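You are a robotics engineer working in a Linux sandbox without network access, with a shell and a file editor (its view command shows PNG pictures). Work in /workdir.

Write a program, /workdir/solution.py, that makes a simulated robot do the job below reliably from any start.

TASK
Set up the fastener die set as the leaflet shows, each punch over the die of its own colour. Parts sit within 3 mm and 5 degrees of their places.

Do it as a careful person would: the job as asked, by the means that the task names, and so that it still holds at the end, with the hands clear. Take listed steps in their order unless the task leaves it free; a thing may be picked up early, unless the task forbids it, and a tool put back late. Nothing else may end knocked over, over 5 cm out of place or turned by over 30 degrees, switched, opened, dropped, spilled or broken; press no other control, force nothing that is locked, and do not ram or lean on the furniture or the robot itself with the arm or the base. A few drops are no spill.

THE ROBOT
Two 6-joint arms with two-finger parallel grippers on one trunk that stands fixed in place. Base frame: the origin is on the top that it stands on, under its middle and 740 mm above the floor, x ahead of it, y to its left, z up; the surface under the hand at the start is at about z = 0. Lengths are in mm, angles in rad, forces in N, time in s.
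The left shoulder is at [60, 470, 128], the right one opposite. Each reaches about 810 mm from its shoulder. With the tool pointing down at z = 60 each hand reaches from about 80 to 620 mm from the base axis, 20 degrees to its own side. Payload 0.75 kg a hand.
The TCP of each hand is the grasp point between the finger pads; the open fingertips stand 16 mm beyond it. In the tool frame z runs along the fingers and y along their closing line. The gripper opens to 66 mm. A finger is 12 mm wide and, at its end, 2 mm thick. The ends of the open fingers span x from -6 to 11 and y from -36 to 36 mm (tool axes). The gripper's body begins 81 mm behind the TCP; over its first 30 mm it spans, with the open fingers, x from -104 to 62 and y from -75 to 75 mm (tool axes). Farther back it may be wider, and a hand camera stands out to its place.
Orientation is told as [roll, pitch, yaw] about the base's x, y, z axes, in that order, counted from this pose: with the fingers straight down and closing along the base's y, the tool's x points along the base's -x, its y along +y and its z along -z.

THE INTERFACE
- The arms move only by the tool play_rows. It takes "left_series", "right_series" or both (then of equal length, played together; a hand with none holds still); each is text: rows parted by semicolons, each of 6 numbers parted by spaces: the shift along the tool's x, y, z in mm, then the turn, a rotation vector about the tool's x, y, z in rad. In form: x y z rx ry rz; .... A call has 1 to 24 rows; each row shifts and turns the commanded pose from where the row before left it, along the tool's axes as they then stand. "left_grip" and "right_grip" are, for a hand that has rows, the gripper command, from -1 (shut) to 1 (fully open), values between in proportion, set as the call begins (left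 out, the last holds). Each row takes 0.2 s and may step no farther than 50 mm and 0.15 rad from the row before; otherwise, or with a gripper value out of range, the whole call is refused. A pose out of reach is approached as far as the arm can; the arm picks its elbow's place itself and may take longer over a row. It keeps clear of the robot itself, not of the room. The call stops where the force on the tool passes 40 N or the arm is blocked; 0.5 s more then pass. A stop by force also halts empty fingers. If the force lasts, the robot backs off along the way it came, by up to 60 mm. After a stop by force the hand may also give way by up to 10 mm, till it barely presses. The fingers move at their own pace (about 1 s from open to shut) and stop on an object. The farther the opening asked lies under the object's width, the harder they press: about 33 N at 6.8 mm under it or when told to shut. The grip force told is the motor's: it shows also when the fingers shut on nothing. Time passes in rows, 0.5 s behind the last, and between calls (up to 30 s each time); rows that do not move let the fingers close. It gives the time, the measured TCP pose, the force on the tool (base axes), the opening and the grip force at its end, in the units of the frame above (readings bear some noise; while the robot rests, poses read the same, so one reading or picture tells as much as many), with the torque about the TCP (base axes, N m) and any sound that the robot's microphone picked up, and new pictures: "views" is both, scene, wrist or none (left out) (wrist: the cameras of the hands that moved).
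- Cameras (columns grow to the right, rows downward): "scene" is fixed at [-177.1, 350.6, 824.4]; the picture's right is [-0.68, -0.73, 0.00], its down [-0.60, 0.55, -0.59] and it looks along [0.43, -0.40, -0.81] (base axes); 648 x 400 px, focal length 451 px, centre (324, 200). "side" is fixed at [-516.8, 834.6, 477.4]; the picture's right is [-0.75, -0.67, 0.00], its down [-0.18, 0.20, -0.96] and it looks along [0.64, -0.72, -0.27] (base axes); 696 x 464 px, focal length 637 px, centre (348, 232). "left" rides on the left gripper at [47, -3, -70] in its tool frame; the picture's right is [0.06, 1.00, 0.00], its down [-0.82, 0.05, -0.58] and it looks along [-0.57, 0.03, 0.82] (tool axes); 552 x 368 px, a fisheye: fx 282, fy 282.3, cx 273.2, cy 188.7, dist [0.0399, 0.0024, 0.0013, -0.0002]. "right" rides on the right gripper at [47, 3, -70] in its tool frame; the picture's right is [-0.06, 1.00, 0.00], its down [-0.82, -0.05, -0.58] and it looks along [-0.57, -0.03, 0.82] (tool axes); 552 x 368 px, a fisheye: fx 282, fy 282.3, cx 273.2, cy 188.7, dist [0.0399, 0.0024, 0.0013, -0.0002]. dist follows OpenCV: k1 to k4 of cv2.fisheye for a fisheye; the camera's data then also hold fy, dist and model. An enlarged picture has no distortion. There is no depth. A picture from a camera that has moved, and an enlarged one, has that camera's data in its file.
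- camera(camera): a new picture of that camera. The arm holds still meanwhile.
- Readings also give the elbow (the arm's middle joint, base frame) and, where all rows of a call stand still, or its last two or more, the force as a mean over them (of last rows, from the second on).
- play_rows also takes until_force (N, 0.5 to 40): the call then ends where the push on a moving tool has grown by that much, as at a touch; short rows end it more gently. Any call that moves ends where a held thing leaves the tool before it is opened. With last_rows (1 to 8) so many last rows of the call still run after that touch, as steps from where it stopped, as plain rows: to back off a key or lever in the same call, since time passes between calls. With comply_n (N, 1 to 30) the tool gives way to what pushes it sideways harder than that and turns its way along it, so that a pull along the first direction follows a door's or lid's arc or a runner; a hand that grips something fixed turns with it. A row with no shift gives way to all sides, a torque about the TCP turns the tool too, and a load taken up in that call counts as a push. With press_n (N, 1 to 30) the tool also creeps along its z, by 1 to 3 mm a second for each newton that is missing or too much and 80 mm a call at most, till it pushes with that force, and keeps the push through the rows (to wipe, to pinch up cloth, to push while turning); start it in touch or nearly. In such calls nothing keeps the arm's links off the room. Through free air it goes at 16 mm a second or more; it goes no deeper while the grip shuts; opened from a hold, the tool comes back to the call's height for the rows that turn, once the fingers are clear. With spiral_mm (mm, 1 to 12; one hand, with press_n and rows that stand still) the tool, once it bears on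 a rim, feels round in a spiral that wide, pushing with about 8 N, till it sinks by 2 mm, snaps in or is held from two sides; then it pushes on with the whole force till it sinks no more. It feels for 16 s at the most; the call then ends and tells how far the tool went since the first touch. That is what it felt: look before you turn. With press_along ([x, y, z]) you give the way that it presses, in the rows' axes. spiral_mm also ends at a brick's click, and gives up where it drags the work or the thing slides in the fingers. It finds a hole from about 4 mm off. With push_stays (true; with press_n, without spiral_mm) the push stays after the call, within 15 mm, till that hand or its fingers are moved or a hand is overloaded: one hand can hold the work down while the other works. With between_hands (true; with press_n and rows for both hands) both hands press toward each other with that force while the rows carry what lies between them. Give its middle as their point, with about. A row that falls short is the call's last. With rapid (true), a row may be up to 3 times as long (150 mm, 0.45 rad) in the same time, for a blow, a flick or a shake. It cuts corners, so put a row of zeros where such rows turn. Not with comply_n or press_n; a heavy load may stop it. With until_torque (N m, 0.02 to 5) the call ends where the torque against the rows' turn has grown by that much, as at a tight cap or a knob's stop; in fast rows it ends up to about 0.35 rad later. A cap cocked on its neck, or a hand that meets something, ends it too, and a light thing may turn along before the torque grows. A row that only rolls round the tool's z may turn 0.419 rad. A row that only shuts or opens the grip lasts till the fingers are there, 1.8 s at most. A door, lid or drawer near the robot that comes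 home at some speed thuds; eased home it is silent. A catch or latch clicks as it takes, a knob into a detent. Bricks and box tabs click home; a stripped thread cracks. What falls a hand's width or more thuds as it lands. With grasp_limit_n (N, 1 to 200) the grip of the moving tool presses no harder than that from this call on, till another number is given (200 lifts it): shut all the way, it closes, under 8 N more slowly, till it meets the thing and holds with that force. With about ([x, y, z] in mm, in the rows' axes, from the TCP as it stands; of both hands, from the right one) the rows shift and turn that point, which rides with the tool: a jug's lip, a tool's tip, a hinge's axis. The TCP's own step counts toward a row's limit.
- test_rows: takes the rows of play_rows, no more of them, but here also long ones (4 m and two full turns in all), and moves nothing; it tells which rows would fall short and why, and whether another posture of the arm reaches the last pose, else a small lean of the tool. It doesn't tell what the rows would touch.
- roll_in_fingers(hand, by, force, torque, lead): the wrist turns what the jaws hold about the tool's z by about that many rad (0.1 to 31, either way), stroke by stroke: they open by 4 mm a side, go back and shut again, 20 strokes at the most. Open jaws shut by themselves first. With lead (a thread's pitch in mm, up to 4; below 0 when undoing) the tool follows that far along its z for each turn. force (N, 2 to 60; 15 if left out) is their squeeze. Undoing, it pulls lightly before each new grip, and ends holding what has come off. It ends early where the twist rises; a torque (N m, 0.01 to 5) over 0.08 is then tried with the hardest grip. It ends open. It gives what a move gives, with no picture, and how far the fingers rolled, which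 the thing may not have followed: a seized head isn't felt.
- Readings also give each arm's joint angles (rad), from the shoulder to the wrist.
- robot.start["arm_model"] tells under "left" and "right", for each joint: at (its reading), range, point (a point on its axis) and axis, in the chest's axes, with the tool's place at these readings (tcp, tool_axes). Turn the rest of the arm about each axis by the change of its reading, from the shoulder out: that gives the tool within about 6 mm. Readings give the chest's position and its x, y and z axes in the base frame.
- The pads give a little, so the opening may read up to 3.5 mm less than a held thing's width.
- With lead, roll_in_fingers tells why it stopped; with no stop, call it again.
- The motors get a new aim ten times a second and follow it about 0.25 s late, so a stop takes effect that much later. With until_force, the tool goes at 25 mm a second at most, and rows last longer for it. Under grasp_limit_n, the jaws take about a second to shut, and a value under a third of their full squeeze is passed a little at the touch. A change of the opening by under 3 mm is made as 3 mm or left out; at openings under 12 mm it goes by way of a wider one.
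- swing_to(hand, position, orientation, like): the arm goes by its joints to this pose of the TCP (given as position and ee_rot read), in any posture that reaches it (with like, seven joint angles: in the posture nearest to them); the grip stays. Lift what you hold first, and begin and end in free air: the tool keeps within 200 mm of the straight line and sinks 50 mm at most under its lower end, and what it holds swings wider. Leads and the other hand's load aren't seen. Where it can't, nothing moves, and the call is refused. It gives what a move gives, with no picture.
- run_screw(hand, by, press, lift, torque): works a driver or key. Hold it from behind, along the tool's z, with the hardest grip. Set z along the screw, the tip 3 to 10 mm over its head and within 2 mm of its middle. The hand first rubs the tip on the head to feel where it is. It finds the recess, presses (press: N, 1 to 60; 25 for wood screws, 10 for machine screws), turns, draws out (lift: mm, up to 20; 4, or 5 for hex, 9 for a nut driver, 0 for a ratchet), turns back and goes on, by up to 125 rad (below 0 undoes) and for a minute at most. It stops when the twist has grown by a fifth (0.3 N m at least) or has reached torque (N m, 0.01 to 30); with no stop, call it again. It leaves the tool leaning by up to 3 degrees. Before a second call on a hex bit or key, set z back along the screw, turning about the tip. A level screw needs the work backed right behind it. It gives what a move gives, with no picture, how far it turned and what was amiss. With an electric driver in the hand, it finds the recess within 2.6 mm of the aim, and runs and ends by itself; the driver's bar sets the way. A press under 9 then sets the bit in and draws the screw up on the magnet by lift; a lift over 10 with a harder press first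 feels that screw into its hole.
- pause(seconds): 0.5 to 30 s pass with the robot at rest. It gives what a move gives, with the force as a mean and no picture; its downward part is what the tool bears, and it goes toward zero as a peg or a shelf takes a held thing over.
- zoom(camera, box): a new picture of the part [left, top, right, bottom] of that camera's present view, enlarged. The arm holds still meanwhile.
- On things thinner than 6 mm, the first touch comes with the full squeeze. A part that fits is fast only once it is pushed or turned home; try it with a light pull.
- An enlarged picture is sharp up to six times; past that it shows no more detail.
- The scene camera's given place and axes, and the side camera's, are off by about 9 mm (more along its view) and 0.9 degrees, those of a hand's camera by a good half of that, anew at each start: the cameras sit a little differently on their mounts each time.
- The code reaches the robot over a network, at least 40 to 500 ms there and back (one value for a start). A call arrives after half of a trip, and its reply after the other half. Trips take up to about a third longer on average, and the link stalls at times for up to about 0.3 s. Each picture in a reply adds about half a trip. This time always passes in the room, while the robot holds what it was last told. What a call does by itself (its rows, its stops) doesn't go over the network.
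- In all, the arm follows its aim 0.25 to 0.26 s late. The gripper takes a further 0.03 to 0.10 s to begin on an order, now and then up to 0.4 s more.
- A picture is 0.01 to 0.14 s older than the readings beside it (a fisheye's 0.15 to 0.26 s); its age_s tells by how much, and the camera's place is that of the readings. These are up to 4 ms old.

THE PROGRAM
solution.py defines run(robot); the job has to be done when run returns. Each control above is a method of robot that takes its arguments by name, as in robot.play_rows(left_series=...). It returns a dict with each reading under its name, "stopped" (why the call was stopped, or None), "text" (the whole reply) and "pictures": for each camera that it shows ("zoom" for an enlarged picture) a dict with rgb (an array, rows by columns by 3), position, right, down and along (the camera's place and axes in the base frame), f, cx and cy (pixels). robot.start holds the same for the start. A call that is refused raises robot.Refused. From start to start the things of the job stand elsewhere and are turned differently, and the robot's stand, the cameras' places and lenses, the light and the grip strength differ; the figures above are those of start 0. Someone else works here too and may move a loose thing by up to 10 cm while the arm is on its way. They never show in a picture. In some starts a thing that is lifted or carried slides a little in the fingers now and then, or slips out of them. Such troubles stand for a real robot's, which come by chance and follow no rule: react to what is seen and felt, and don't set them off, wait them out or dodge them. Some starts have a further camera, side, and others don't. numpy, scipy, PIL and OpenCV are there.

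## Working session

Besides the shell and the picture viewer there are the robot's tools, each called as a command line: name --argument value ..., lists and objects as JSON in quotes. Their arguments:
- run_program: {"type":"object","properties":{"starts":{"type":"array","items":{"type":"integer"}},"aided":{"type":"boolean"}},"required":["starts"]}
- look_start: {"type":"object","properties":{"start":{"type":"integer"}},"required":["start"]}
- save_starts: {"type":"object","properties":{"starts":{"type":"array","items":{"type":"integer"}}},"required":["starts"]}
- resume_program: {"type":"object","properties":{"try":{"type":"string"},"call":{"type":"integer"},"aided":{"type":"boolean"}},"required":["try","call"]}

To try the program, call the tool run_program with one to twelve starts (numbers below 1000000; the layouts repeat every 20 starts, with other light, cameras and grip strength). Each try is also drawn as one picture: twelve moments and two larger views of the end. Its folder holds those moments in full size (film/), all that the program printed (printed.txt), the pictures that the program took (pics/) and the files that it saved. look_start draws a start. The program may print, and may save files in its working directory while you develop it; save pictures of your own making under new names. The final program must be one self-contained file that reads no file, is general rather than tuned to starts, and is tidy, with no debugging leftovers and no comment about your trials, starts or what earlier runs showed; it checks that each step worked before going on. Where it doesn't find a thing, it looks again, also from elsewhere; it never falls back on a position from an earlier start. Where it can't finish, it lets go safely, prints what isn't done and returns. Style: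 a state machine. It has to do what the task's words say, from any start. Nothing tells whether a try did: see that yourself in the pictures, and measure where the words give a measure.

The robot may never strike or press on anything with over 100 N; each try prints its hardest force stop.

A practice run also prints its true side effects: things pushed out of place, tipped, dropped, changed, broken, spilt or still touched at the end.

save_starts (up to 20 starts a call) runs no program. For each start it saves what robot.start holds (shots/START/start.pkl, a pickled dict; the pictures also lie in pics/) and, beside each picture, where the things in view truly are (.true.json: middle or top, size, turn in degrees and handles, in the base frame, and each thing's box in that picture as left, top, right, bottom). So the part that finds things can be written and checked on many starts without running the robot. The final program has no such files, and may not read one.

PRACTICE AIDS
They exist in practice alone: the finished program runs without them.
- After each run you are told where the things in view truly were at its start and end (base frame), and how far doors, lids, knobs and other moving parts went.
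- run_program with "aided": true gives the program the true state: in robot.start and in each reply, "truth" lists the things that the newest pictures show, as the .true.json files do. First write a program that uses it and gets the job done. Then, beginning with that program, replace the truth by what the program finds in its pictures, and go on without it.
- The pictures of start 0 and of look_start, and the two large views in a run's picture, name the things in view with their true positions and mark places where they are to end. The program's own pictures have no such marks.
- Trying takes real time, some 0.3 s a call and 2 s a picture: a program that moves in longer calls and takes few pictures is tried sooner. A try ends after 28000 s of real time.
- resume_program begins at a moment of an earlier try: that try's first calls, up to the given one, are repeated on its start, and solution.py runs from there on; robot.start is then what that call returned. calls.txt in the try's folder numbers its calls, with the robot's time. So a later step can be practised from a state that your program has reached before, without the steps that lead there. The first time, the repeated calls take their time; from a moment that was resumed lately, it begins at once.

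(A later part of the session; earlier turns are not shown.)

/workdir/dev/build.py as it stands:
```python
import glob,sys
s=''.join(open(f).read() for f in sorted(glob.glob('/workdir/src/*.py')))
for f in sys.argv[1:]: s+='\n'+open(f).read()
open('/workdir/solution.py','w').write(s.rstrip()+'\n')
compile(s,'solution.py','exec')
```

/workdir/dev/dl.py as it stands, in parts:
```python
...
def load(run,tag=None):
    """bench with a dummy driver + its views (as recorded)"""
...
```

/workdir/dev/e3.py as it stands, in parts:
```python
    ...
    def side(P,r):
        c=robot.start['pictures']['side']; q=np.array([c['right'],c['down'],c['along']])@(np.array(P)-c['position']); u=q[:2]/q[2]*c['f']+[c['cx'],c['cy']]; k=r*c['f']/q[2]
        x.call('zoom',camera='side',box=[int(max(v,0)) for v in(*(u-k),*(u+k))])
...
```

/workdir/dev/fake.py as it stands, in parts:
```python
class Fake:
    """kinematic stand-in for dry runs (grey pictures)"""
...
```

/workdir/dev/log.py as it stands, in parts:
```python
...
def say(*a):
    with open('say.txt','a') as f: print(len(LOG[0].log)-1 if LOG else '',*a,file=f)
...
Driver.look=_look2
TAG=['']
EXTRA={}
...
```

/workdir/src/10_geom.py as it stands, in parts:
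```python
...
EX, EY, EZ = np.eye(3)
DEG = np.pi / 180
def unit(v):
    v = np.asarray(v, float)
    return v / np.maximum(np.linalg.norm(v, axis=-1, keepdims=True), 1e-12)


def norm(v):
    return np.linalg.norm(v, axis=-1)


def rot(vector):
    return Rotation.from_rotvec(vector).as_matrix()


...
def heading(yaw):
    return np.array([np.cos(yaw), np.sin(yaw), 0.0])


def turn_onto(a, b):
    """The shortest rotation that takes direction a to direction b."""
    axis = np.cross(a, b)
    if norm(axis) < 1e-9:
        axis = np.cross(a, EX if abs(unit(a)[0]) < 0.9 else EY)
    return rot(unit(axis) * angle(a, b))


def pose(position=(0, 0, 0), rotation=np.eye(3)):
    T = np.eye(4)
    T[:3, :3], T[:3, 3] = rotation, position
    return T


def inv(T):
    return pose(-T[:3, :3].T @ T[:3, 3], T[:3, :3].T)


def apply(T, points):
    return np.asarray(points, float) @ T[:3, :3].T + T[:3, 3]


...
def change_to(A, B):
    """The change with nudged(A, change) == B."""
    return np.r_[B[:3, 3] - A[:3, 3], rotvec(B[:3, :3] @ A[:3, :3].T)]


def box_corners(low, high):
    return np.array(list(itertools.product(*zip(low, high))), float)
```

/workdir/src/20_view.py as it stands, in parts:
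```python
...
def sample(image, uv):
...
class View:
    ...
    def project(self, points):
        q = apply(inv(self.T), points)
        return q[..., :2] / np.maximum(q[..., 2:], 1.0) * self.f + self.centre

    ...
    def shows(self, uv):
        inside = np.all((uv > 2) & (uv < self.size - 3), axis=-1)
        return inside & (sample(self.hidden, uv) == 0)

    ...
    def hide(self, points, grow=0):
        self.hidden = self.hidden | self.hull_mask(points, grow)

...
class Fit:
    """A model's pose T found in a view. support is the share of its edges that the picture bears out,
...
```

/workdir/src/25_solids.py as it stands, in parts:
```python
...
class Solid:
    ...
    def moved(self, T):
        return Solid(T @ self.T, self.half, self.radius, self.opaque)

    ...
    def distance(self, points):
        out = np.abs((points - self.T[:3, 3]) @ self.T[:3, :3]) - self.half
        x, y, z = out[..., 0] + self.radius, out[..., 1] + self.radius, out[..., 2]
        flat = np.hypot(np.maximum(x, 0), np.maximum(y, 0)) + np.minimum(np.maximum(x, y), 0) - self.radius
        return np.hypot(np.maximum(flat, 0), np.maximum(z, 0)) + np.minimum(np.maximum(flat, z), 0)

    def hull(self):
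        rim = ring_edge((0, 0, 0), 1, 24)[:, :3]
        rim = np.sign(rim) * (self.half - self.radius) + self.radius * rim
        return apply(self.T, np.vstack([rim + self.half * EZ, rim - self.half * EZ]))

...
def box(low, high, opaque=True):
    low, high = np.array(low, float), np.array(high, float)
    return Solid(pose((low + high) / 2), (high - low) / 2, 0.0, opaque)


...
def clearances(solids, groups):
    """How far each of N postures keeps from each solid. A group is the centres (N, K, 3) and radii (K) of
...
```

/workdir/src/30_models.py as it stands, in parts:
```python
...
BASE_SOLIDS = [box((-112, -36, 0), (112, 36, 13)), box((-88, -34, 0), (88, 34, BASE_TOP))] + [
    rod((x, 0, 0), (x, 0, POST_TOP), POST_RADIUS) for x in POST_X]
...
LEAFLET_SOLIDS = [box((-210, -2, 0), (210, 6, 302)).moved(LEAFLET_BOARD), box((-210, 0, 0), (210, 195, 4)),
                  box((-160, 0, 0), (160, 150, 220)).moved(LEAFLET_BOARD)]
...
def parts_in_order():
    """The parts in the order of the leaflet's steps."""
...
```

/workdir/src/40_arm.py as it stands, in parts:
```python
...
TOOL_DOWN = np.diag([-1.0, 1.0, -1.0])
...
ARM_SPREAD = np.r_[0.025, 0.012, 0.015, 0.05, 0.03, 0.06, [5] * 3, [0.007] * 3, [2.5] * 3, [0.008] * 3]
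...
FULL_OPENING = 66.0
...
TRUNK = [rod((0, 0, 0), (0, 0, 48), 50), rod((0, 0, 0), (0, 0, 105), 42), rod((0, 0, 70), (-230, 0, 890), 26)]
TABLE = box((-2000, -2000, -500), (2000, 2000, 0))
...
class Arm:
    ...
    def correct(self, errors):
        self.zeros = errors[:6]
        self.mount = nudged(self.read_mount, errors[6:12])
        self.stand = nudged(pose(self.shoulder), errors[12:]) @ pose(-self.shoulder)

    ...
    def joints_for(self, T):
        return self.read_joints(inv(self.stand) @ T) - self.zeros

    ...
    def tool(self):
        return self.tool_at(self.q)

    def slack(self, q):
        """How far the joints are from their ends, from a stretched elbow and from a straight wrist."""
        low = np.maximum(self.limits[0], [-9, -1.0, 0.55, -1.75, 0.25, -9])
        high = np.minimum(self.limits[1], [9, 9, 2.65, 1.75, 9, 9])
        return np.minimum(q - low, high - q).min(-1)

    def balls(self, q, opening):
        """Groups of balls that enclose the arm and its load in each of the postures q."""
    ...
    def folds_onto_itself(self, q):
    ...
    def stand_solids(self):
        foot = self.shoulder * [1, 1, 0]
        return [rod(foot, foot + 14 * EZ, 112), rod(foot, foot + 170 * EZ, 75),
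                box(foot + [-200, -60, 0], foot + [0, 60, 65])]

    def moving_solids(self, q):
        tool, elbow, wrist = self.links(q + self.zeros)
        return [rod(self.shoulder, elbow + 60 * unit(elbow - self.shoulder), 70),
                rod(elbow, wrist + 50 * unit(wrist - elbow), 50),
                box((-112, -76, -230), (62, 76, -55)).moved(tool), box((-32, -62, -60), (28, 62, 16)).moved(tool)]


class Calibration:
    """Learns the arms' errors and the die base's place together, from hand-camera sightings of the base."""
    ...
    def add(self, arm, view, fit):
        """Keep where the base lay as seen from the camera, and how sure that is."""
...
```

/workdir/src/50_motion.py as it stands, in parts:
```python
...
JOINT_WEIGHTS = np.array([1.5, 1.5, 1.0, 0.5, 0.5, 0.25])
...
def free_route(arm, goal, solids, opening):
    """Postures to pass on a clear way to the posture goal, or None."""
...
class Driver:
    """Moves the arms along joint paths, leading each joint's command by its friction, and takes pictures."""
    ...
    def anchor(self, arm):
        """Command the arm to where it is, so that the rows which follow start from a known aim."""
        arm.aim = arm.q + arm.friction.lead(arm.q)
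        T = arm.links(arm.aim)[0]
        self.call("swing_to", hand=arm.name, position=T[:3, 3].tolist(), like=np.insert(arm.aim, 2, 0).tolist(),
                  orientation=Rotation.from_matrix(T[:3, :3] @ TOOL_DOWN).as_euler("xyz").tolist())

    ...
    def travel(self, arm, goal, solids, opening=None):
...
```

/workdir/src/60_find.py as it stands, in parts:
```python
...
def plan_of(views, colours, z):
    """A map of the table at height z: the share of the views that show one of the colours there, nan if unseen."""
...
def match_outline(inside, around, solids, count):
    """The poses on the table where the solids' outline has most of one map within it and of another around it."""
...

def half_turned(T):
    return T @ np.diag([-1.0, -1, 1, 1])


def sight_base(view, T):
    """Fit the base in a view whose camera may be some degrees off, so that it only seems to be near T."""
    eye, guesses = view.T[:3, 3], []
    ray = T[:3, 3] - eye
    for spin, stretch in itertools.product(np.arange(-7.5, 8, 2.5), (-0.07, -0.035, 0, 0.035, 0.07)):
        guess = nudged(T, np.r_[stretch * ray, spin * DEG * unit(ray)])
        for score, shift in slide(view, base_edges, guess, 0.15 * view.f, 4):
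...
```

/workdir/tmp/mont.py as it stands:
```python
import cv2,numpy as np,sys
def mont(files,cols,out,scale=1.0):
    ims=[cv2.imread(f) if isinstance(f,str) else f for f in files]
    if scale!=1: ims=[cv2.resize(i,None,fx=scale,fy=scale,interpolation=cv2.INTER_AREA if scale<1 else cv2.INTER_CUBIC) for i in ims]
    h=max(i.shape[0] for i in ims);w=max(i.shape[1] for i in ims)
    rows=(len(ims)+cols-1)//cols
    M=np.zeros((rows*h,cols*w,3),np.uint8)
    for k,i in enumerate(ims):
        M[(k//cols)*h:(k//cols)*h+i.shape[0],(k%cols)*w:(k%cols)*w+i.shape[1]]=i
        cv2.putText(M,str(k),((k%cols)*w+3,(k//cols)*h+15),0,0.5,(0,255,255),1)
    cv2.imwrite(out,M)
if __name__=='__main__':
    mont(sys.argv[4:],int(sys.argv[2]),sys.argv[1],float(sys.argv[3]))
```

View /workdir/tmp/a.png

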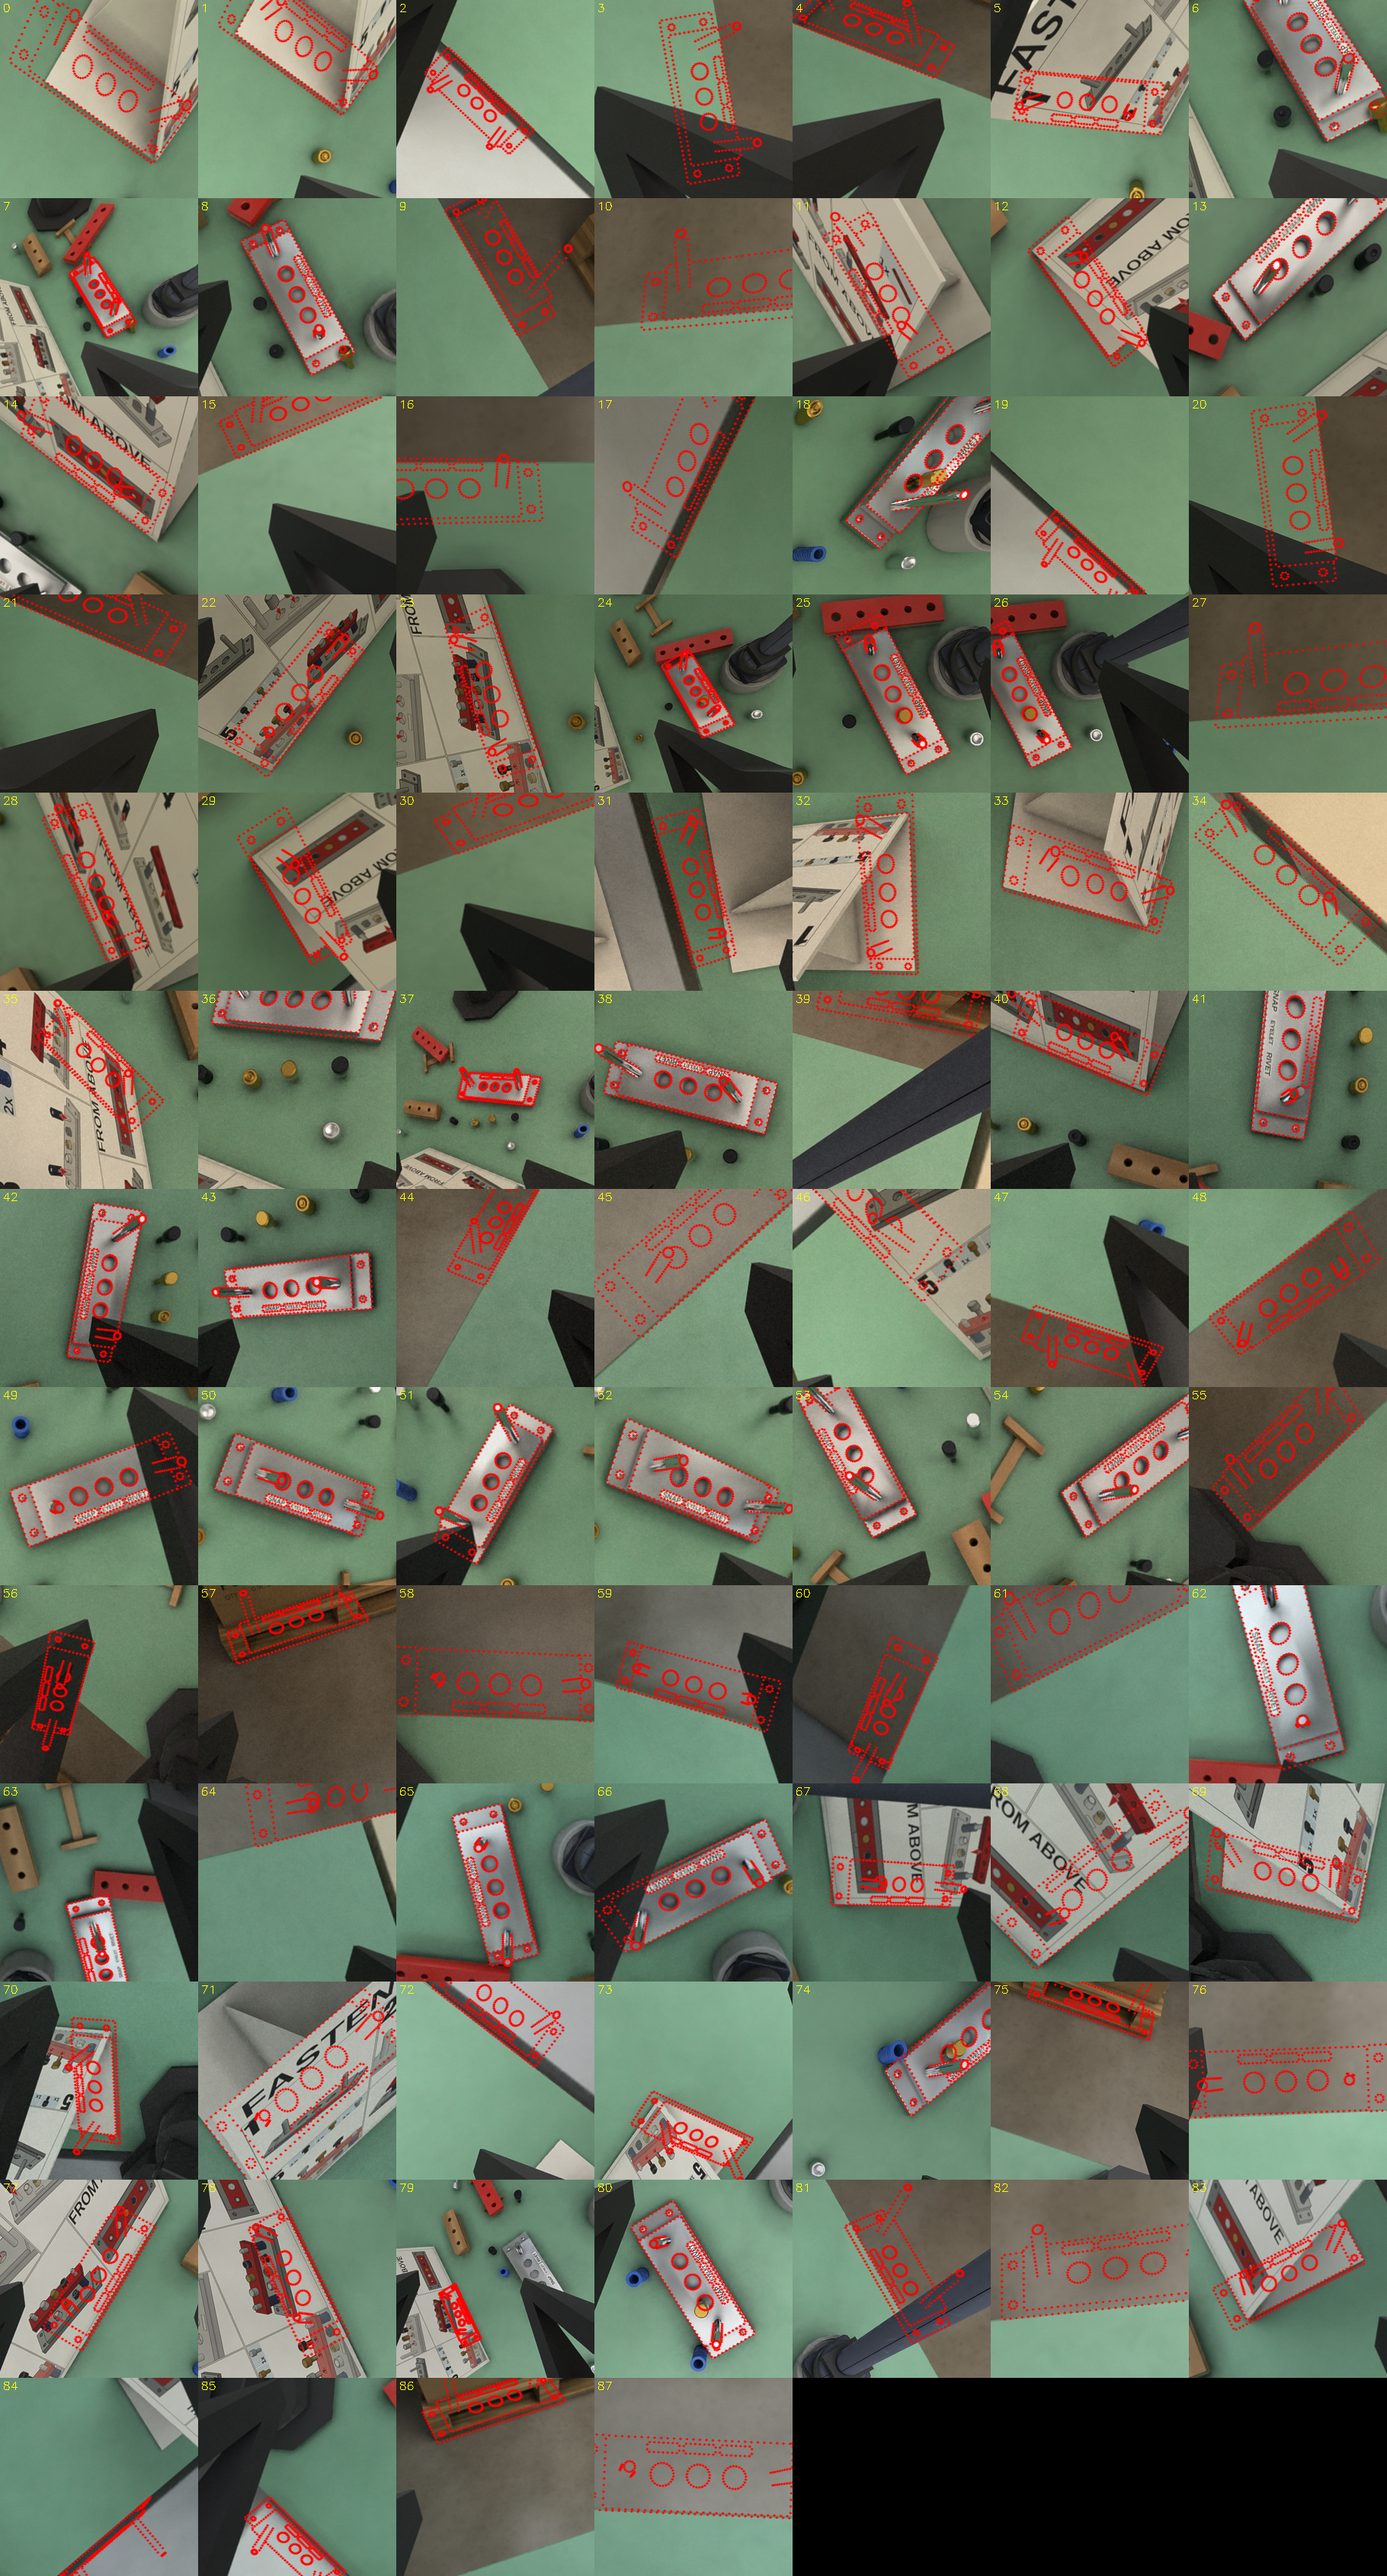

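```bash
cd /workdir && cat > src/80_bench.py <<'E'
# ---------------------------------------------------------------- the bench: what is where

PARKED = np.array([0.0, -0.5, 1.75, 0.0, 1.6, 0.0])
# Until the leaflet is found, it may stand anywhere but at the arms' own feet.
UNEXPLORED = [box((-900, -300, 0), (900, 300, 272), False), box((250, -900, 0), (900, 900, 272), False),
              box((-900, -900, 0), (-150, 900, 272), False)]
WALLS = [box((-900, y, 0), (900, y + 300, 900), False) for y in (-905, 605)]    # may begin beside the arms' feet
LOW_AIR = box((-900, -900, 0), (900, 900, 100), False)      # where unseen parts may stand
TABLE_CELLS = np.array(list(itertools.product(range(-270, 631, 60), range(-540, 541, 60), [10])), float)
EYES = np.array(list(itertools.product(range(-200, 601, 100), range(-500, 501, 100), (260, 340, 420, 500))), float)
GAZES = np.array([rot(lean * DEG * heading(yaw * DEG)) @ TOOL_DOWN @ rot(roll * DEG * EZ)
                  for lean in (0, 25, 45) for yaw in range(0, 360 if lean else 1, 60) for roll in range(0, 360, 30)])
# Three pictures take in what a hand's camera sees past the open fingers; these are their corners.
WIDE_PICTURES = np.array([[[-0.85, -0.72, 1], [0.05, -0.1, 1]], [[-0.05, -0.72, 1], [0.85, -0.1, 1]],
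                          [[-0.45, -0.4, 1], [0.45, 0.6, 1]]])


def in_sight(eyes, points, solids):
    """Which of the points each eye sees from above, past the solids."""
    toward = unit(eyes[:, None] - points)
    clear = toward[..., 2] > 0.5
    for solid in solids:
        eye, point = np.nonzero(clear)
        if solid.opaque and len(eye):
            rays = np.linspace(points[point] + 30 * toward[clear], eyes[eye], 25, dtype=np.float32)
            clear[eye, point] = solid.distance(rays).min(0) > 3
    return clear


def lookouts(arm, eyes, points, solids):
    """The postures that put the hand's camera at one of the eyes: each with that eye and the points in sight."""
    cameras = np.tile(np.eye(4), (len(eyes), len(GAZES), 1, 1))
    cameras[..., :3, :3], cameras[..., :3, 3] = GAZES, eyes[:, None]
    q = arm.joints_for(cameras @ inv(arm.mount))
    eye, gaze = np.nonzero(arm.slack(q) > 0.2)
    x, y, z = np.moveaxis((points - eyes[eye, None]) @ GAZES[gaze], -1, 0)
    framed = (np.abs(x) < np.where(y < -0.27 * z, 0.8, 0.27) * z) & (y > -0.7 * z) & (y < 0.55 * z)
    return q[eye, gaze], eye, framed & in_sight(eyes, points, solids)[eye]


def best_free(arm, q, gains, solids):
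    """The index of the most gainful posture that is well clear of everything and can be got to, or None."""
    order = np.argsort(-gains)[:min((gains > 0).sum(), 4000)]
    for first in range(0, len(order), 200):
        batch = order[first:first + 200]
        free = clearances(solids, arm.balls(q[batch], FULL_OPENING)).min(1) >= 22
        for i in batch[free & ~arm.folds_onto_itself(q[batch])][:3]:
            if free_route(arm, q[i], solids, FULL_OPENING):
                return i
    return None


class Bench:
    """Keeps track of the things on the table, and sends the hand cameras to look for them."""

    def __init__(self, driver):
        self.driver, self.arms = driver, driver.arms
        self.parts = parts_in_order()
        self.base = self.leaflet = self.calibration = None
        self.wood = []
        self.working = self.arms[0]
        self.chance = np.random.default_rng(0)

    def robot_solids(self, arm):
        others = [solid for other in self.arms if other is not arm for solid in other.moving_solids(PARKED)]
        return TRUNK + others + [solid for each in self.arms for solid in each.stand_solids()]

    def solids(self, arm, without=None):
        """All that an arm has to keep clear of while the other one is parked."""
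        solids = [TABLE] + WALLS + self.robot_solids(arm) + self.wood
        solids += UNEXPLORED if self.leaflet is None else [solid.moved(self.leaflet) for solid in LEAFLET_SOLIDS]
        solids += [] if self.base is None else [solid.moved(self.base) for solid in BASE_SOLIDS]
        return solids + [solid for part in self.parts if part is not without and part.T is not None for solid in part.solids()]

    def park(self, arm):
        if norm(arm.q - PARKED) > 0.1:
            others = [solid for other in self.arms if other is not arm for solid in other.moving_solids(other.q)]
            self.driver.travel(arm, PARKED, self.solids(arm) + others)

    def go(self, arm, q, opening=None, without=None, extra=()):
        for other in self.arms:
            if other is not arm:
                self.park(other)
        self.working = arm
        self.driver.travel(arm, q, self.solids(arm, without) + list(extra), opening)

    def look(self, points):
        arm = self.working
        view = self.driver.look(arm, points)
        for solid in self.robot_solids(arm) + arm.moving_solids(arm.q)[:1]:
            view.hide(solid.hull())
        return view

    def look_wide(self):
        return [self.look(apply(self.working.tool @ self.working.mount, corners)) for corners in WIDE_PICTURES]

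    def tour(self, points, wants, least):
        """Take the cameras from one lookout to the next while that shows enough of the points from a new side.
        At each, yield the indices of those points."""
        eyes = EYES + self.chance.uniform(-40, 40, 3) * [1, 1, 0.2]
        solids = {arm: self.solids(arm) + [LOW_AIR] for arm in self.arms}
        options = {arm: lookouts(arm, eyes, points, solids[arm]) for arm in self.arms}
        toward = unit(eyes[:, None] - points)
        quality = np.clip(450 / norm(eyes[:, None] - points), 0, 1.1) ** 2 * np.clip(5 * toward[..., 2] - 2.4, 0, 1)
        news = np.ones_like(quality)
        while True:
            choices = []
            for arm, (q, eye, sight) in options.items():
                effort = 1 + 0.1 * norm((q - arm.q) * JOINT_WEIGHTS) + 0.7 * (arm is not self.working)
                gains = (sight * (wants * quality * news)[eye]).sum(1)
                i = best_free(arm, q, (gains > least) * gains / effort, solids[arm])
                if i is not None:
                    choices.append((gains[i] / effort[i], arm, q[i], eye[i], sight[i]))
            if not choices:
                return
            _, arm, q, eye, sight = max(choices, key=lambda choice: choice[0])
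            self.go(arm, q, FULL_OPENING, extra=[LOW_AIR])
            yield np.nonzero(sight & (quality[eye] * news[eye] > 0.06))[0]
            news *= np.where(sight, 0.5 * np.clip(norm(toward - toward[eye]) / 0.6, 0, 1) ** 2, 1)

    def look_at_base(self, T):
        return self.look(apply(T, box_corners((-125, -45, 0), (125, 45, 50))))

    def find_base(self):
        for _ in self.tour(TABLE_CELLS, np.exp(-(norm(TABLE_CELLS - 200 * EX) / 250) ** 2), 0.5):
            greys = [plan_of([view], ["grey"], 15) for view in self.look_wide()]
            grey = np.fmax.reduce(greys)
            for score, T in match_outline(grey, 1 - grey, BASE_SOLIDS[:1], 2):
                if score < 1.5:
                    break
                view = self.look_at_base(T)
                other, fit = sorted((sight_base(view, guess) for guess in (T, half_turned(T))), key=lambda fit: fit.score)
                if fit.support > max(0.62, other.support + 0.04) and fit.seen > 0.7:
                    self.base = levelled(fit.T)
                    self.calibration = Calibration(self.arms, self.base)
                    self.learn(view, fit)
                    return

    def learn(self, view, fit):
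        self.calibration.add(view.arm, view, fit)
        self.base = self.calibration.base

    def calibrate(self, arm, count):
        """Sight the base from postures that differ as much as may be."""
        sightings = self.calibration.sightings[arm]
        tried, wanted = [q for q, *_ in sightings], len(sightings) + count
        for _ in range(count + 3):
            solids = self.solids(arm) + [LOW_AIR]
            q, eye, sight = lookouts(arm, EYES, apply(self.base, box_corners((-95, -25, 30), (95, 25, 50))), solids)
            unlike = np.min([norm((q - other) * [1, 1, 1, 1, 1, 0.4]) for other in tried], axis=0, initial=2)
            i = best_free(arm, q, sight.all(1) * unlike / norm(EYES[eye] - self.base[:3, 3]), solids)
            if i is None or len(sightings) >= wanted:
                return
            tried.append(q[i])
            self.go(arm, q[i], FULL_OPENING, extra=[LOW_AIR])
            view = self.look_at_base(self.base)
            fit = sight_base(view, self.base)
            if fit.support > 0.58 and fit.seen > 0.5:
                self.learn(view, fit)


E
python - <<'E'
s=open('/workdir/src/10_geom.py').read()
s=s.replace('''def box_corners''','''def half_turned(T):
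    return T @ np.diag([-1.0, -1, 1, 1])


def levelled(T):
    """The nearest pose that stands upright on the table."""
    return pose(T[:3, 3] * [1, 1, 0], turn_onto(T[:3, 2], EZ) @ T[:3, :3])


def box_corners''')
open('/workdir/src/10_geom.py','w').write(s)
s=open('/workdir/src/60_find.py').read()
s=s.replace('''def half_turned(T):
    return T @ np.diag([-1.0, -1, 1, 1])


''','')
open('/workdir/src/60_find.py','w').write(s)
s=open('/workdir/dev/log.py').read()
s=s.replace("TAG=['']","""_learn=Bench.learn
def _learn2(self,view,fit):
    say('learn',view.arm.name,view.T[:3,3].round(),'sup %.2f seen %.2f'%(fit.support,fit.seen),change_to(self.base,fit.T)*[1,1,1,57,57,57]); _learn(self,view,fit)
    EXTRA['cal']=(self.calibration.x.copy(),self.base.copy())
Bench.learn=_learn2
TAG=['']""")
open('/workdir/dev/log.py','w').write(s)
E
cat > dev/e7.py <<'E'
@logged
def run(robot):
    d=Driver(robot)
    for a in d.arms: d.anchor(a)
    b=Bench(d); TAG[0]='base'
    b.find_base()
    TAG[0]='cal'
    for a in sorted(d.arms,key=lambda a:a is not b.working): b.calibrate(a,6)
    TAG[0]='survey'; n=0
    for _ in b.tour(TABLE_CELLS,1,8):
        b.look_wide(); n+=1
    print(b.base[:2,3].round(),[len(s) for s in b.calibration.sightings.values()],n,len(robot.log),round(time.process_time()))
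E
cat > tmp/t.py <<'E'
exec(open('dev/dl.py').read()); exec(open('dev/fake.py').read())
r=Fake(0); d=Driver(r)
for a in d.arms: d.anchor(a)
b=Bench(d); t=time.time(); cnt=np.zeros(len(TABLE_CELLS))
for k in b.tour(TABLE_CELLS,1,8):
    cnt[k]+=1; print(b.working.name,(b.working.tool@b.working.mount)[:3,3].round(),len(k),round(time.time()-t,1),round(r.t))
print(cnt.reshape(16,19)[::-1,::-1].astype(int))
b.base=pose((240,-150,0),rot(-45*DEG*EZ)); b.calibration=Calibration(b.arms,b.base)
b.look_at_base=lambda T:print(b.working.name,b.working.q,(b.working.tool@b.working.mount)[:3,3].round(),round(time.time()-t,1))
sight_base=lambda v,T:Fit(T)
for a in b.arms: b.calibrate(a,3)
E
python tmp/t.py
```

```text
left [306.  87. 425.] 57 3.2 11
left [-187.  285.  416.] 65 3.2 16
left [412. 484. 415.] 63 3.3 21
left [210. -19. 410.] 61 3.4 31
left [ 10.  85. 419.] 49 3.5 35
right [ 309. -419.  415.] 46 3.6 44
right [-192. -220.  416.] 55 4.1 51
right [ 410. -219.  415.] 56 4.1 60
right [ 512. -220.  414.] 33 4.2 63
right [   9. -222.  413.] 51 4.3 70
right [211.  83. 409.] 46 4.4 77
right [ 210. -519.  413.] 32 4.8 86
left [-190.  482.  413.] 18 5.3 96
left [211. 283. 414.] 46 5.3 100
[[1 2 1 2 2 2 2 2 2 2 2 2 2 2 2 1 2 2 2]
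 [2 2 2 1 2 2 2 2 2 1 3 2 2 1 3 2 2 2 2]
 [2 2 2 2 2 2 2 3 3 2 3 2 1 2 2 2 2 2 2]
 [2 2 2 2 2 2 2 3 3 2 3 3 2 1 2 2 2 2 1]
 [2 2 2 1 2 2 2 3 3 3 3 3 2 1 2 2 3 3 1]
 [2 2 2 1 2 2 3 4 4 3 4 3 2 1 3 3 3 3 2]
 [2 2 2 1 4 3 3 4 4 4 3 3 3 3 3 3 3 3 3]
 [2 2 3 3 4 4 4 4 4 3 3 3 2 3 3 3 3 2 2]
 [1 3 3 2 3 4 3 4 4 3 3 3 3 3 3 3 3 1 2]
 [0 0 0 2 3 3 4 3 3 2 3 4 3 3 3 2 1 0 1]
 [0 0 0 1 3 3 3 3 3 0 3 4 3 3 3 2 0 0 0]
 [0 0 0 1 2 3 3 4 4 0 2 3 2 3 3 3 1 0 0]
 [1 0 0 2 3 3 3 3 3 3 1 2 2 3 3 2 2 0 0]
 [1 1 2 2 3 2 3 3 3 3 3 3 3 2 2 2 2 1 1]
 [1 1 2 3 3 2 3 3 3 3 3 3 2 1 2 2 2 2 1]
 [1 2 2 3 3 2 3 3 3 2 2 3 1 1 2 2 2 2 1]]
left [ 1.34  0.    1.5  -0.16  0.64 -2.76] [199.  -1. 418.] 5.4
left [1.2  0.12 1.18 0.22 1.27 2.71] [201.  -0. 419.] 5.5
left [ 2.36  0.06  1.2  -0.71  1.9  -0.34] [-100.  200.  420.] 5.8
left [ 0.3  -0.36  1.92  1.18  1.82  0.71] [200. 300. 419.] 6.1
left [ 0.74  0.26  0.92  0.53  1.53 -2.68] [399.  99. 421.] 6.2
left [0.56 0.3  1.14 1.18 1.54 2.39] [401. 101. 419.] 6.3
right [ 0.95 -0.05  1.39  0.55  1.53  1.98] [199. -99. 420.] 6.5
right [ 1.34  0.02  1.16 -0.13  1.83 -2.43] [ 200. -100.  420.] 6.6
right [ 1.65 -0.19  1.48 -0.63  1.59  2.85] [ 100. -102.  421.] 6.7
right [ 2.65 -0.5   1.63 -1.    1.98 -1.4 ] [   0. -300.  500.] 6.8
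right [ 1.32 -0.01  1.23 -0.33  1.94 -0.89] [ 201. -199.  420.] 8.5
right [-0.29 -0.53  1.87  1.35  1.62  2.11] [ 300. -400.  500.] 8.6
```

```bash
cd /workdir && python dev/build.py dev/log.py dev/e7.py
```

```text
(no output)
```

run_program --starts '[202,203,205,208,211,213,215,217]' --aided true

```text
start 202: the program ran to its end; ended at 277 s after 133 calls; force stops 0; side effects: none; picture: runs/010_start202/film.png
truly, at the start (base frame, mm): snap die middle [178.0, 332.0, 12.0], turned 155.0 degrees; snap punch middle [247.0, -407.0, 19.0], turned -100.0 degrees; eyelet die middle [264.0, 220.0, 12.0], turned 161.0 degrees; eyelet punch middle [88.0, 6.0, 16.0], turned -74.0 degrees; rivet die middle [174.0, -51.0, 12.0], turned 119.0 degrees; rivet punch middle [162.0, -118.0, 19.0], turned 117.0 degrees; die spring middle [133.0, 192.0, 20.0], turned -150.0 degrees; die spring middle [60.0, 95.0, 20.0], turned 90.0 degrees; punch plate middle [57.0, -288.0, 16.0], turned 29.0 degrees; leaflet middle [364.0, -62.0, 133.0], turned -91.0 degrees; punch holder middle [200.0, -340.0, 17.0], turned -90.0 degrees; plate rest middle [92.0, -312.0, 6.0], turned -89.0 degrees
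truly, at the end (base frame, mm): snap die middle [178.0, 332.0, 12.0], turned 155.0 degrees; snap punch middle [247.0, -407.0, 19.0], turned -100.0 degrees; eyelet die middle [264.0, 220.0, 12.0], turned 161.0 degrees; eyelet punch middle [88.0, 6.0, 16.0], turned -74.0 degrees; rivet die middle [174.0, -51.0, 12.0], turned 119.0 degrees; rivet punch middle [162.0, -118.0, 19.0], turned 117.0 degrees; die spring middle [133.0, 192.0, 20.0], turned -150.0 degrees; die spring middle [60.0, 95.0, 20.0], turned 90.0 degrees; punch plate middle [57.0, -288.0, 16.0], turned 29.0 degrees
[ 112. -112.] [7, 6] 13 134 21

start 203: the program ran to its end; ended at 227 s after 122 calls; force stops 0; side effects: none; picture: runs/010_start203/film.png
truly, at the start (base frame, mm): snap die middle [212.0, -54.0, 12.0], turned 151.0 degrees; snap punch middle [320.0, -307.0, 19.0], turned -157.0 degrees; eyelet die middle [79.0, -105.0, 12.0], turned -115.0 degrees; eyelet punch middle [203.0, -120.0, 19.0], turned 78.0 degrees; rivet die middle [132.0, -126.0, 12.0], turned -102.0 degrees; rivet punch middle [281.0, -241.0, 19.0], turned 63.0 degrees; die spring middle [41.0, 93.0, 20.0], turned 11.0 degrees; die spring middle [109.0, -58.0, 20.0], turned -21.0 degrees; punch plate middle [397.0, -242.0, 7.0], turned -43.0 degrees; punch holder middle [417.0, -346.0, 17.0], turned -45.0 degrees; plate rest middle [368.0, -438.0, 6.0], turned -45.0 degrees; leaflet middle [456.0, -59.0, 133.0], turned -47.0 degrees
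truly, at the end (base frame, mm): snap die middle [212.0, -54.0, 12.0], turned 151.0 degrees; snap punch middle [320.0, -307.0, 19.0], turned -157.0 degrees; eyelet die middle [79.0, -105.0, 12.0], turned -115.0 degrees; eyelet punch middle [203.0, -120.0, 19.0], turned 78.0 degrees; rivet die middle [132.0, -126.0, 12.0], turned -102.0 degrees; rivet punch middle [281.0, -241.0, 19.0], turned 63.0 degrees; die spring middle [41.0, 93.0, 20.0], turned 11.0 degrees; die spring middle [109.0, -58.0, 20.0], turned -21.0 degrees; punch plate middle [397.0, -242.0, 7.0], turned -43.0 degrees; plate rest middle [368.0, -438.0, 6.0], turned -45.0 degrees; punch holder middle [417.0, -346.0, 17.0], turned -45.0 degrees; reel cheek middle [693.0, 537.0, 9.0], turned 135.0 degrees; leaflet middle [673.0, 234.0, 133.0], turned 135.0 degrees; scrap tray middle [643.0, 672.0, 11.0], turned 135.0 degrees; worn pad middle [785.0, 615.0, 5.0], turned 135.0 degrees
[ 188. -247.] [7, 6] 12 123 19

start 205: the program ran to its end; ended at 254 s after 127 calls; force stops 0; side effects: none; picture: runs/010_start205/film.png
truly, at the start (base frame, mm): snap die middle [321.0, -127.0, 12.0], turned 91.0 degrees; snap punch middle [144.0, -202.0, 19.0], turned 119.0 degrees; eyelet die middle [373.0, -87.0, 12.0], turned 10.0 degrees; eyelet punch middle [317.0, -199.0, 19.0], turned -153.0 degrees; rivet die middle [191.0, 350.0, 12.0], turned 99.0 degrees; rivet punch middle [150.0, -126.0, 19.0], turned 150.0 degrees; die spring middle [337.0, 56.0, 20.0], turned 70.0 degrees; die spring middle [216.0, 172.0, 20.0], turned 178.0 degrees; punch plate middle [225.0, -387.0, 16.0], turned 86.0 degrees; punch holder middle [300.0, -290.0, 17.0], turned -90.0 degrees;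 leaflet middle [542.0, -144.0, 133.0], turned -81.0 degrees; plate rest middle [186.0, -350.0, 6.0], turned -90.0 degrees
truly, at the end (base frame, mm): snap die middle [321.0, -127.0, 12.0], turned 91.0 degrees; snap punch middle [144.0, -202.0, 19.0], turned 119.0 degrees; eyelet die middle [373.0, -87.0, 12.0], turned 10.0 degrees; eyelet punch middle [317.0, -199.0, 19.0], turned -153.0 degrees; rivet die middle [191.0, 350.0, 12.0], turned 99.0 degrees; rivet punch middle [150.0, -126.0, 19.0], turned 150.0 degrees; die spring middle [337.0, 56.0, 20.0], turned 70.0 degrees; die spring middle [216.0, 172.0, 20.0], turned 178.0 degrees; punch plate middle [225.0, -387.0, 16.0], turned 86.0 degrees; leaflet middle [542.0, -144.0, 133.0], turned -81.0 degrees; punch holder middle [300.0, -290.0, 17.0], turned -90.0 degrees; plate rest middle [186.0, -350.0, 6.0], turned -90.0 degrees
[206. -59.] [7, 6] 12 128 17

start 208: the program ran to its end; ended at 295 s after 125 calls; force stops 0; side effects: none; picture: runs/010_start208/film.png
truly, at the start (base frame, mm): snap die middle [34.0, 100.0, 12.0], turned 111.0 degrees; snap punch middle [53.0, -350.0, 19.0], turned -123.0 degrees; eyelet die middle [284.0, 34.0, 12.0], turned 146.0 degrees; eyelet punch middle [110.0, 23.0, 31.0], turned 100.0 degrees; rivet die middle [163.0, 244.0, 12.0], turned -13.0 degrees; rivet punch middle [181.0, -4.0, 19.0], turned -22.0 degrees; die spring middle [163.0, 168.0, 20.0], turned -33.0 degrees; die spring middle [-47.0, 163.0, 20.0], turned 10.0 degrees; punch plate middle [69.0, -119.0, 18.0], turned -19.0 degrees; punch holder middle [200.0, -240.0, 17.0], turned -90.0 degrees; plate rest middle [100.0, -270.0, 6.0], turned -90.0 degrees
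truly, at the end (base frame, mm): snap die middle [34.0, 100.0, 12.0], turned 111.0 degrees; snap punch middle [53.0, -350.0, 19.0], turned -123.0 degrees; eyelet die middle [284.0, 34.0, 12.0], turned 146.0 degrees; eyelet punch middle [110.0, 23.0, 31.0], turned 100.0 degrees; rivet die middle [163.0, 244.0, 12.0], turned -13.0 degrees; rivet punch middle [181.0, -4.0, 19.0], turned -22.0 degrees; die spring middle [163.0, 168.0, 20.0], turned -33.0 degrees; die spring middle [-47.0, 163.0, 20.0], turned 10.0 degrees; punch plate middle [69.0, -119.0, 18.0], turned -19.0 degrees
[114. -10.] [7, 6] 12 126 24

start 211: the program ran to its end; ended at 311 s after 135 calls; force stops 0; side effects: none; picture: runs/010_start211/film.png
truly, at the start (base frame, mm): snap die middle [357.0, 96.0, 12.0], turned -8.0 degrees; snap punch middle [476.0, -106.0, 19.0], turned 18.0 degrees; eyelet die middle [218.0, 54.0, 12.0], turned -179.0 degrees; eyelet punch middle [156.0, -132.0, 19.0], turned 143.0 degrees; rivet die middle [450.0, 96.0, 12.0], turned -106.0 degrees; rivet punch middle [430.0, -123.0, 19.0], turned -137.0 degrees; die spring middle [416.0, 12.0, 20.0], turned 131.0 degrees; die spring middle [127.0, 123.0, 20.0], turned 125.0 degrees; punch plate middle [459.0, -279.0, 7.0], turned -91.0 degrees; plate rest middle [211.0, -224.0, 6.0], turned -69.0 degrees; leaflet middle [608.0, 61.0, 133.0], turned -88.0 degrees; punch holder middle [400.0, -290.0, 17.0], turned -90.0 degrees
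truly, at the end (base frame, mm): snap die middle [357.0, 96.0, 12.0], turned -8.0 degrees; snap punch middle [476.0, -106.0, 19.0], turned 18.0 degrees; eyelet die middle [218.0, 54.0, 12.0], turned -179.0 degrees; eyelet punch middle [156.0, -132.0, 19.0], turned 143.0 degrees; rivet die middle [450.0, 96.0, 12.0], turned -106.0 degrees; rivet punch middle [430.0, -123.0, 19.0], turned -137.0 degrees; die spring middle [416.0, 12.0, 20.0], turned 131.0 degrees; die spring middle [127.0, 123.0, 20.0], turned 125.0 degrees; punch plate middle [459.0, -279.0, 7.0], turned -91.0 degrees; plate rest middle [211.0, -224.0, 6.0], turned -69.0 degrees
[310. -62.] [7, 6] 13 136 21

start 213: the program ran to its end; ended at 239 s after 124 calls; force stops 0; side effects: none; picture: runs/010_start213/film.png
truly, at the start (base frame, mm): snap die middle [416.0, -46.0, 12.0], turned -128.0 degrees; snap punch middle [-235.0, 286.0, 19.0], turned 125.0 degrees; eyelet die middle [127.0, -7.0, 12.0], turned 100.0 degrees; eyelet punch middle [104.0, -53.0, 19.0], turned -90.0 degrees; rivet die middle [245.0, -42.0, 12.0], turned 44.0 degrees; rivet punch middle [-67.0, 100.0, 19.0], turned -141.0 degrees; die spring middle [153.0, -105.0, 20.0], turned -58.0 degrees; die spring middle [279.0, -238.0, 20.0], turned 100.0 degrees; punch plate middle [83.0, 252.0, 13.0], turned 25.0 degrees
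truly, at the end (base frame, mm): snap die middle [416.0, -46.0, 12.0], turned -128.0 degrees; snap punch middle [-235.0, 286.0, 19.0], turned 125.0 degrees; eyelet die middle [127.0, -7.0, 12.0], turned 100.0 degrees; eyelet punch middle [104.0, -53.0, 19.0], turned -90.0 degrees; rivet die middle [245.0, -42.0, 12.0], turned 44.0 degrees; rivet punch middle [-67.0, 100.0, 19.0], turned -141.0 degrees; die spring middle [153.0, -105.0, 20.0], turned -58.0 degrees; die spring middle [279.0, -238.0, 20.0], turned 100.0 degrees; punch plate middle [83.0, 252.0, 13.0], turned 25.0 degrees
[ 91. 106.] [7, 6] 12 125 19

start 215: the program ran to its end; ended at 272 s after 125 calls; force stops 0; side effects: none; picture: runs/010_start215/film.png
truly, at the start (base frame, mm): snap die middle [206.0, 301.0, 12.0], turned 158.0 degrees; snap punch middle [261.0, -334.0, 9.0], turned -45.0 degrees; eyelet die middle [7.0, 195.0, 12.0], turned 149.0 degrees; eyelet punch middle [215.0, 75.0, 31.0], turned 147.0 degrees; rivet die middle [271.0, -81.0, 12.0], turned 53.0 degrees; rivet punch middle [146.0, -156.0, 19.0], turned -114.0 degrees; die spring middle [259.0, 137.0, 20.0], turned -47.0 degrees; die spring middle [272.0, -6.0, 20.0], turned -172.0 degrees; punch plate middle [201.0, -250.0, 19.0], turned -94.0 degrees; leaflet middle [533.0, -15.0, 133.0], turned -91.0 degrees; punch holder middle [337.0, -197.0, 17.0], turned -98.0 degrees; plate rest middle [201.0, -250.0, 6.0], turned -94.0 degrees
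truly, at the end (base frame, mm): snap die middle [206.0, 301.0, 12.0], turned 158.0 degrees; snap punch middle [261.0, -334.0, 9.0], turned -45.0 degrees; eyelet die middle [7.0, 195.0, 12.0], turned 149.0 degrees; eyelet punch middle [215.0, 75.0, 31.0], turned 147.0 degrees; rivet die middle [271.0, -81.0, 12.0], turned 53.0 degrees; rivet punch middle [146.0, -156.0, 19.0], turned -114.0 degrees; die spring middle [259.0, 137.0, 20.0], turned -47.0 degrees; die spring middle [272.0, -6.0, 20.0], turned -172.0 degrees; punch plate middle [201.0, -250.0, 19.0], turned -94.0 degrees; plate rest middle [201.0, -250.0, 6.0], turned -94.0 degrees; punch holder middle [337.0, -197.0, 17.0], turned -98.0 degrees
[210.  42.] [7, 6] 11 126 20

start 217: the program ran to its end; ended at 238 s after 116 calls; force stops 0; side effects: none; picture: runs/010_start217/film.png
truly, at the start (base frame, mm): snap die middle [226.0, 45.0, 12.0], turned 50.0 degrees; snap punch middle [530.0, -317.0, 19.0], turned 28.0 degrees; eyelet die middle [96.0, -80.0, 12.0], turned 129.0 degrees; eyelet punch middle [325.0, -211.0, 19.0], turned 111.0 degrees; rivet die middle [88.0, 128.0, 12.0], turned 34.0 degrees; rivet punch middle [303.0, -80.0, 19.0], turned -104.0 degrees; die spring middle [305.0, -162.0, 20.0], turned 34.0 degrees; die spring middle [-2.0, 129.0, 20.0], turned -79.0 degrees; punch plate middle [351.0, -436.0, 18.0], turned 175.0 degrees; plate rest middle [287.0, -439.0, 6.0], turned -18.0 degrees; punch holder middle [417.0, -276.0, 17.0], turned -45.0 degrees
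truly, at the end (base frame, mm): snap die middle [226.0, 45.0, 12.0], turned 50.0 degrees; snap punch middle [530.0, -317.0, 19.0], turned 28.0 degrees; eyelet die middle [96.0, -80.0, 12.0], turned 129.0 degrees; eyelet punch middle [325.0, -211.0, 19.0], turned 111.0 degrees; rivet die middle [88.0, 128.0, 12.0], turned 34.0 degrees; rivet punch middle [303.0, -80.0, 19.0], turned -104.0 degrees; die spring middle [305.0, -162.0, 20.0], turned 34.0 degrees; die spring middle [-2.0, 129.0, 20.0], turned -79.0 degrees; punch plate middle [351.0, -436.0, 18.0], turned 175.0 degrees; plate rest middle [287.0, -439.0, 6.0], turned -18.0 degrees; punch holder middle [417.0, -276.0, 17.0], turned -45.0 degrees
[ 185. -177.] [7, 6] 11 117 17
```

```bash
cd /workdir; cat runs/010_start203/say.txt; for s in 202 205 208 211 213 215 217; do awk '{for(i=1;i<=NF;i++) if($i=="sup") printf "%s ",$(i+1)}' runs/010_start$s/say.txt; echo; done
cat >> dev/dl.py <<'E'
def rtruth(run,last=False):
    """things seen during an aided run (first or last sighting)"""
    L=pickle.load(open(run+'/log.pkl','rb')); out=[]
    for n,k,d in (L[::-1] if last else L):
        for t in d.get('truth') or []:
            same=[o for o in out if o['name']==t['name']]
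            if not same or t['name'] in('die spring','leaflet') and len(same)<2 and norm(np.array(same[0]['centre'])-t['centre'])>15: out.append(t)
    return out
def loadcal(run,tag=None):
    b,V,E=load(run,tag); x,b.base=E['cal']
    for a,e in zip(b.arms,x[3:].reshape(2,-1)): a.correct(e*ARM_SPREAD)
    return b,V,E
def planrgb(V,z=0):
    tot=np.zeros(PLAN.shape,np.float32); c=np.zeros(PLAN.shape[:2]+(1,),np.float32)
    for v in V:
        uv=v.project(PLAN+z*EZ); s=v.shows(uv)[...,None]; tot+=sample(v.rgb,uv)[...,::-1]*s; c+=s
    return (tot/np.maximum(c,1)).astype(np.uint8)
def planpx(p): return tuple(int(round(x)) for x in (np.array(p[:2])-PLAN[0,0,:2])/PLAN_CELL)
E
cat > tmp/t.py <<'E'
exec(open('dev/dl.py').read())
ims=[]
for s in (202,203,213,217):
    b,V,E=loadcal(f'runs/010_start{s}','survey')
    im=planrgb(V,10)
    for t in rtruth(f'runs/010_start{s}'): cv2.circle(im,planpx(t['centre']),1,(255,0,255),-1)
    ims.append(im)
mont(ims,2,'tmp/a.png',1.15)
E
python tmp/t.py
```

```text
9 learn left [311.  83. 413.] sup 0.83 seen 0.80 [ 0.    0.   16.93 -1.69  0.93 -0.  ]
14 learn left [ 99.  -1. 418.] sup 0.85 seen 1.00 [-20.07   2.73  -3.25  -0.35   0.67  -1.41]
17 learn left [400. 100. 420.] sup 0.81 seen 1.00 [-5.98  0.53 -0.16 -0.28  0.08 -0.08]
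21 learn left [  1. 101. 422.] sup 0.74 seen 1.00 [-0.22  1.57  0.48  0.07  0.11 -0.03]
25 learn left [  4. 301. 500.] sup 0.72 seen 1.00 [ 0.09  0.49 -1.28  0.16 -0.09 -0.05]
28 learn left [-101.  199.  499.] sup 0.73 seen 1.00 [-0.37  0.4   0.68 -0.01 -0.02 -0.03]
32 learn left [200. 299. 419.] sup 0.79 seen 1.00 [-0.    0.66  0.67 -0.02  0.13 -0.04]
37 learn right [ 200. -201.  421.] sup 0.81 seen 1.00 [-1.61 21.59 11.68  3.36 -0.95  0.15]
41 learn right [ 201. -199.  417.] sup 0.86 seen 1.00 [-11.83 -19.94   2.05  -1.93   1.01   0.23]
44 learn right [ 299. -498.  421.] sup 0.78 seen 1.00 [0.23 0.32 1.28 0.33 0.24 0.06]
48 learn right [  -0. -101.  420.] sup 0.82 seen 1.00 [-1.2   1.63 -0.8   0.25 -0.13  0.06]
52 learn right [ 500. -399.  419.] sup 0.74 seen 1.00 [-0.5  -1.17 -0.34 -0.01  0.09  0.06]
56 learn right [ 299. -400.  419.] sup 0.71 seen 1.00 [-0.71  0.12 -0.77 -0.11  0.01  0.08]
0.78 0.86 0.82 0.72 0.84 0.71 0.80 0.80 0.75 0.80 0.77 0.75 0.76 
0.89 0.75 0.74 0.84 0.79 0.76 0.88 0.67 0.70 0.68 0.82 0.85 0.69 
0.72 0.71 0.74 0.71 0.79 0.75 0.75 0.69 0.68 0.74 0.62 0.63 0.70 
0.87 0.79 0.71 0.70 0.71 0.79 0.70 0.73 0.85 0.89 0.76 0.86 0.87 
0.80 0.70 0.82 0.65 0.76 0.76 0.82 0.86 0.86 0.78 0.75 0.77 0.75 
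0.84 0.83 0.72 0.84 0.83 0.83 0.80 0.61 0.59 0.74 0.85 0.66 0.58 
0.85 0.86 0.85 0.74 0.74 0.80 0.79 0.72 0.69 0.83 0.82 0.71 0.77 
```

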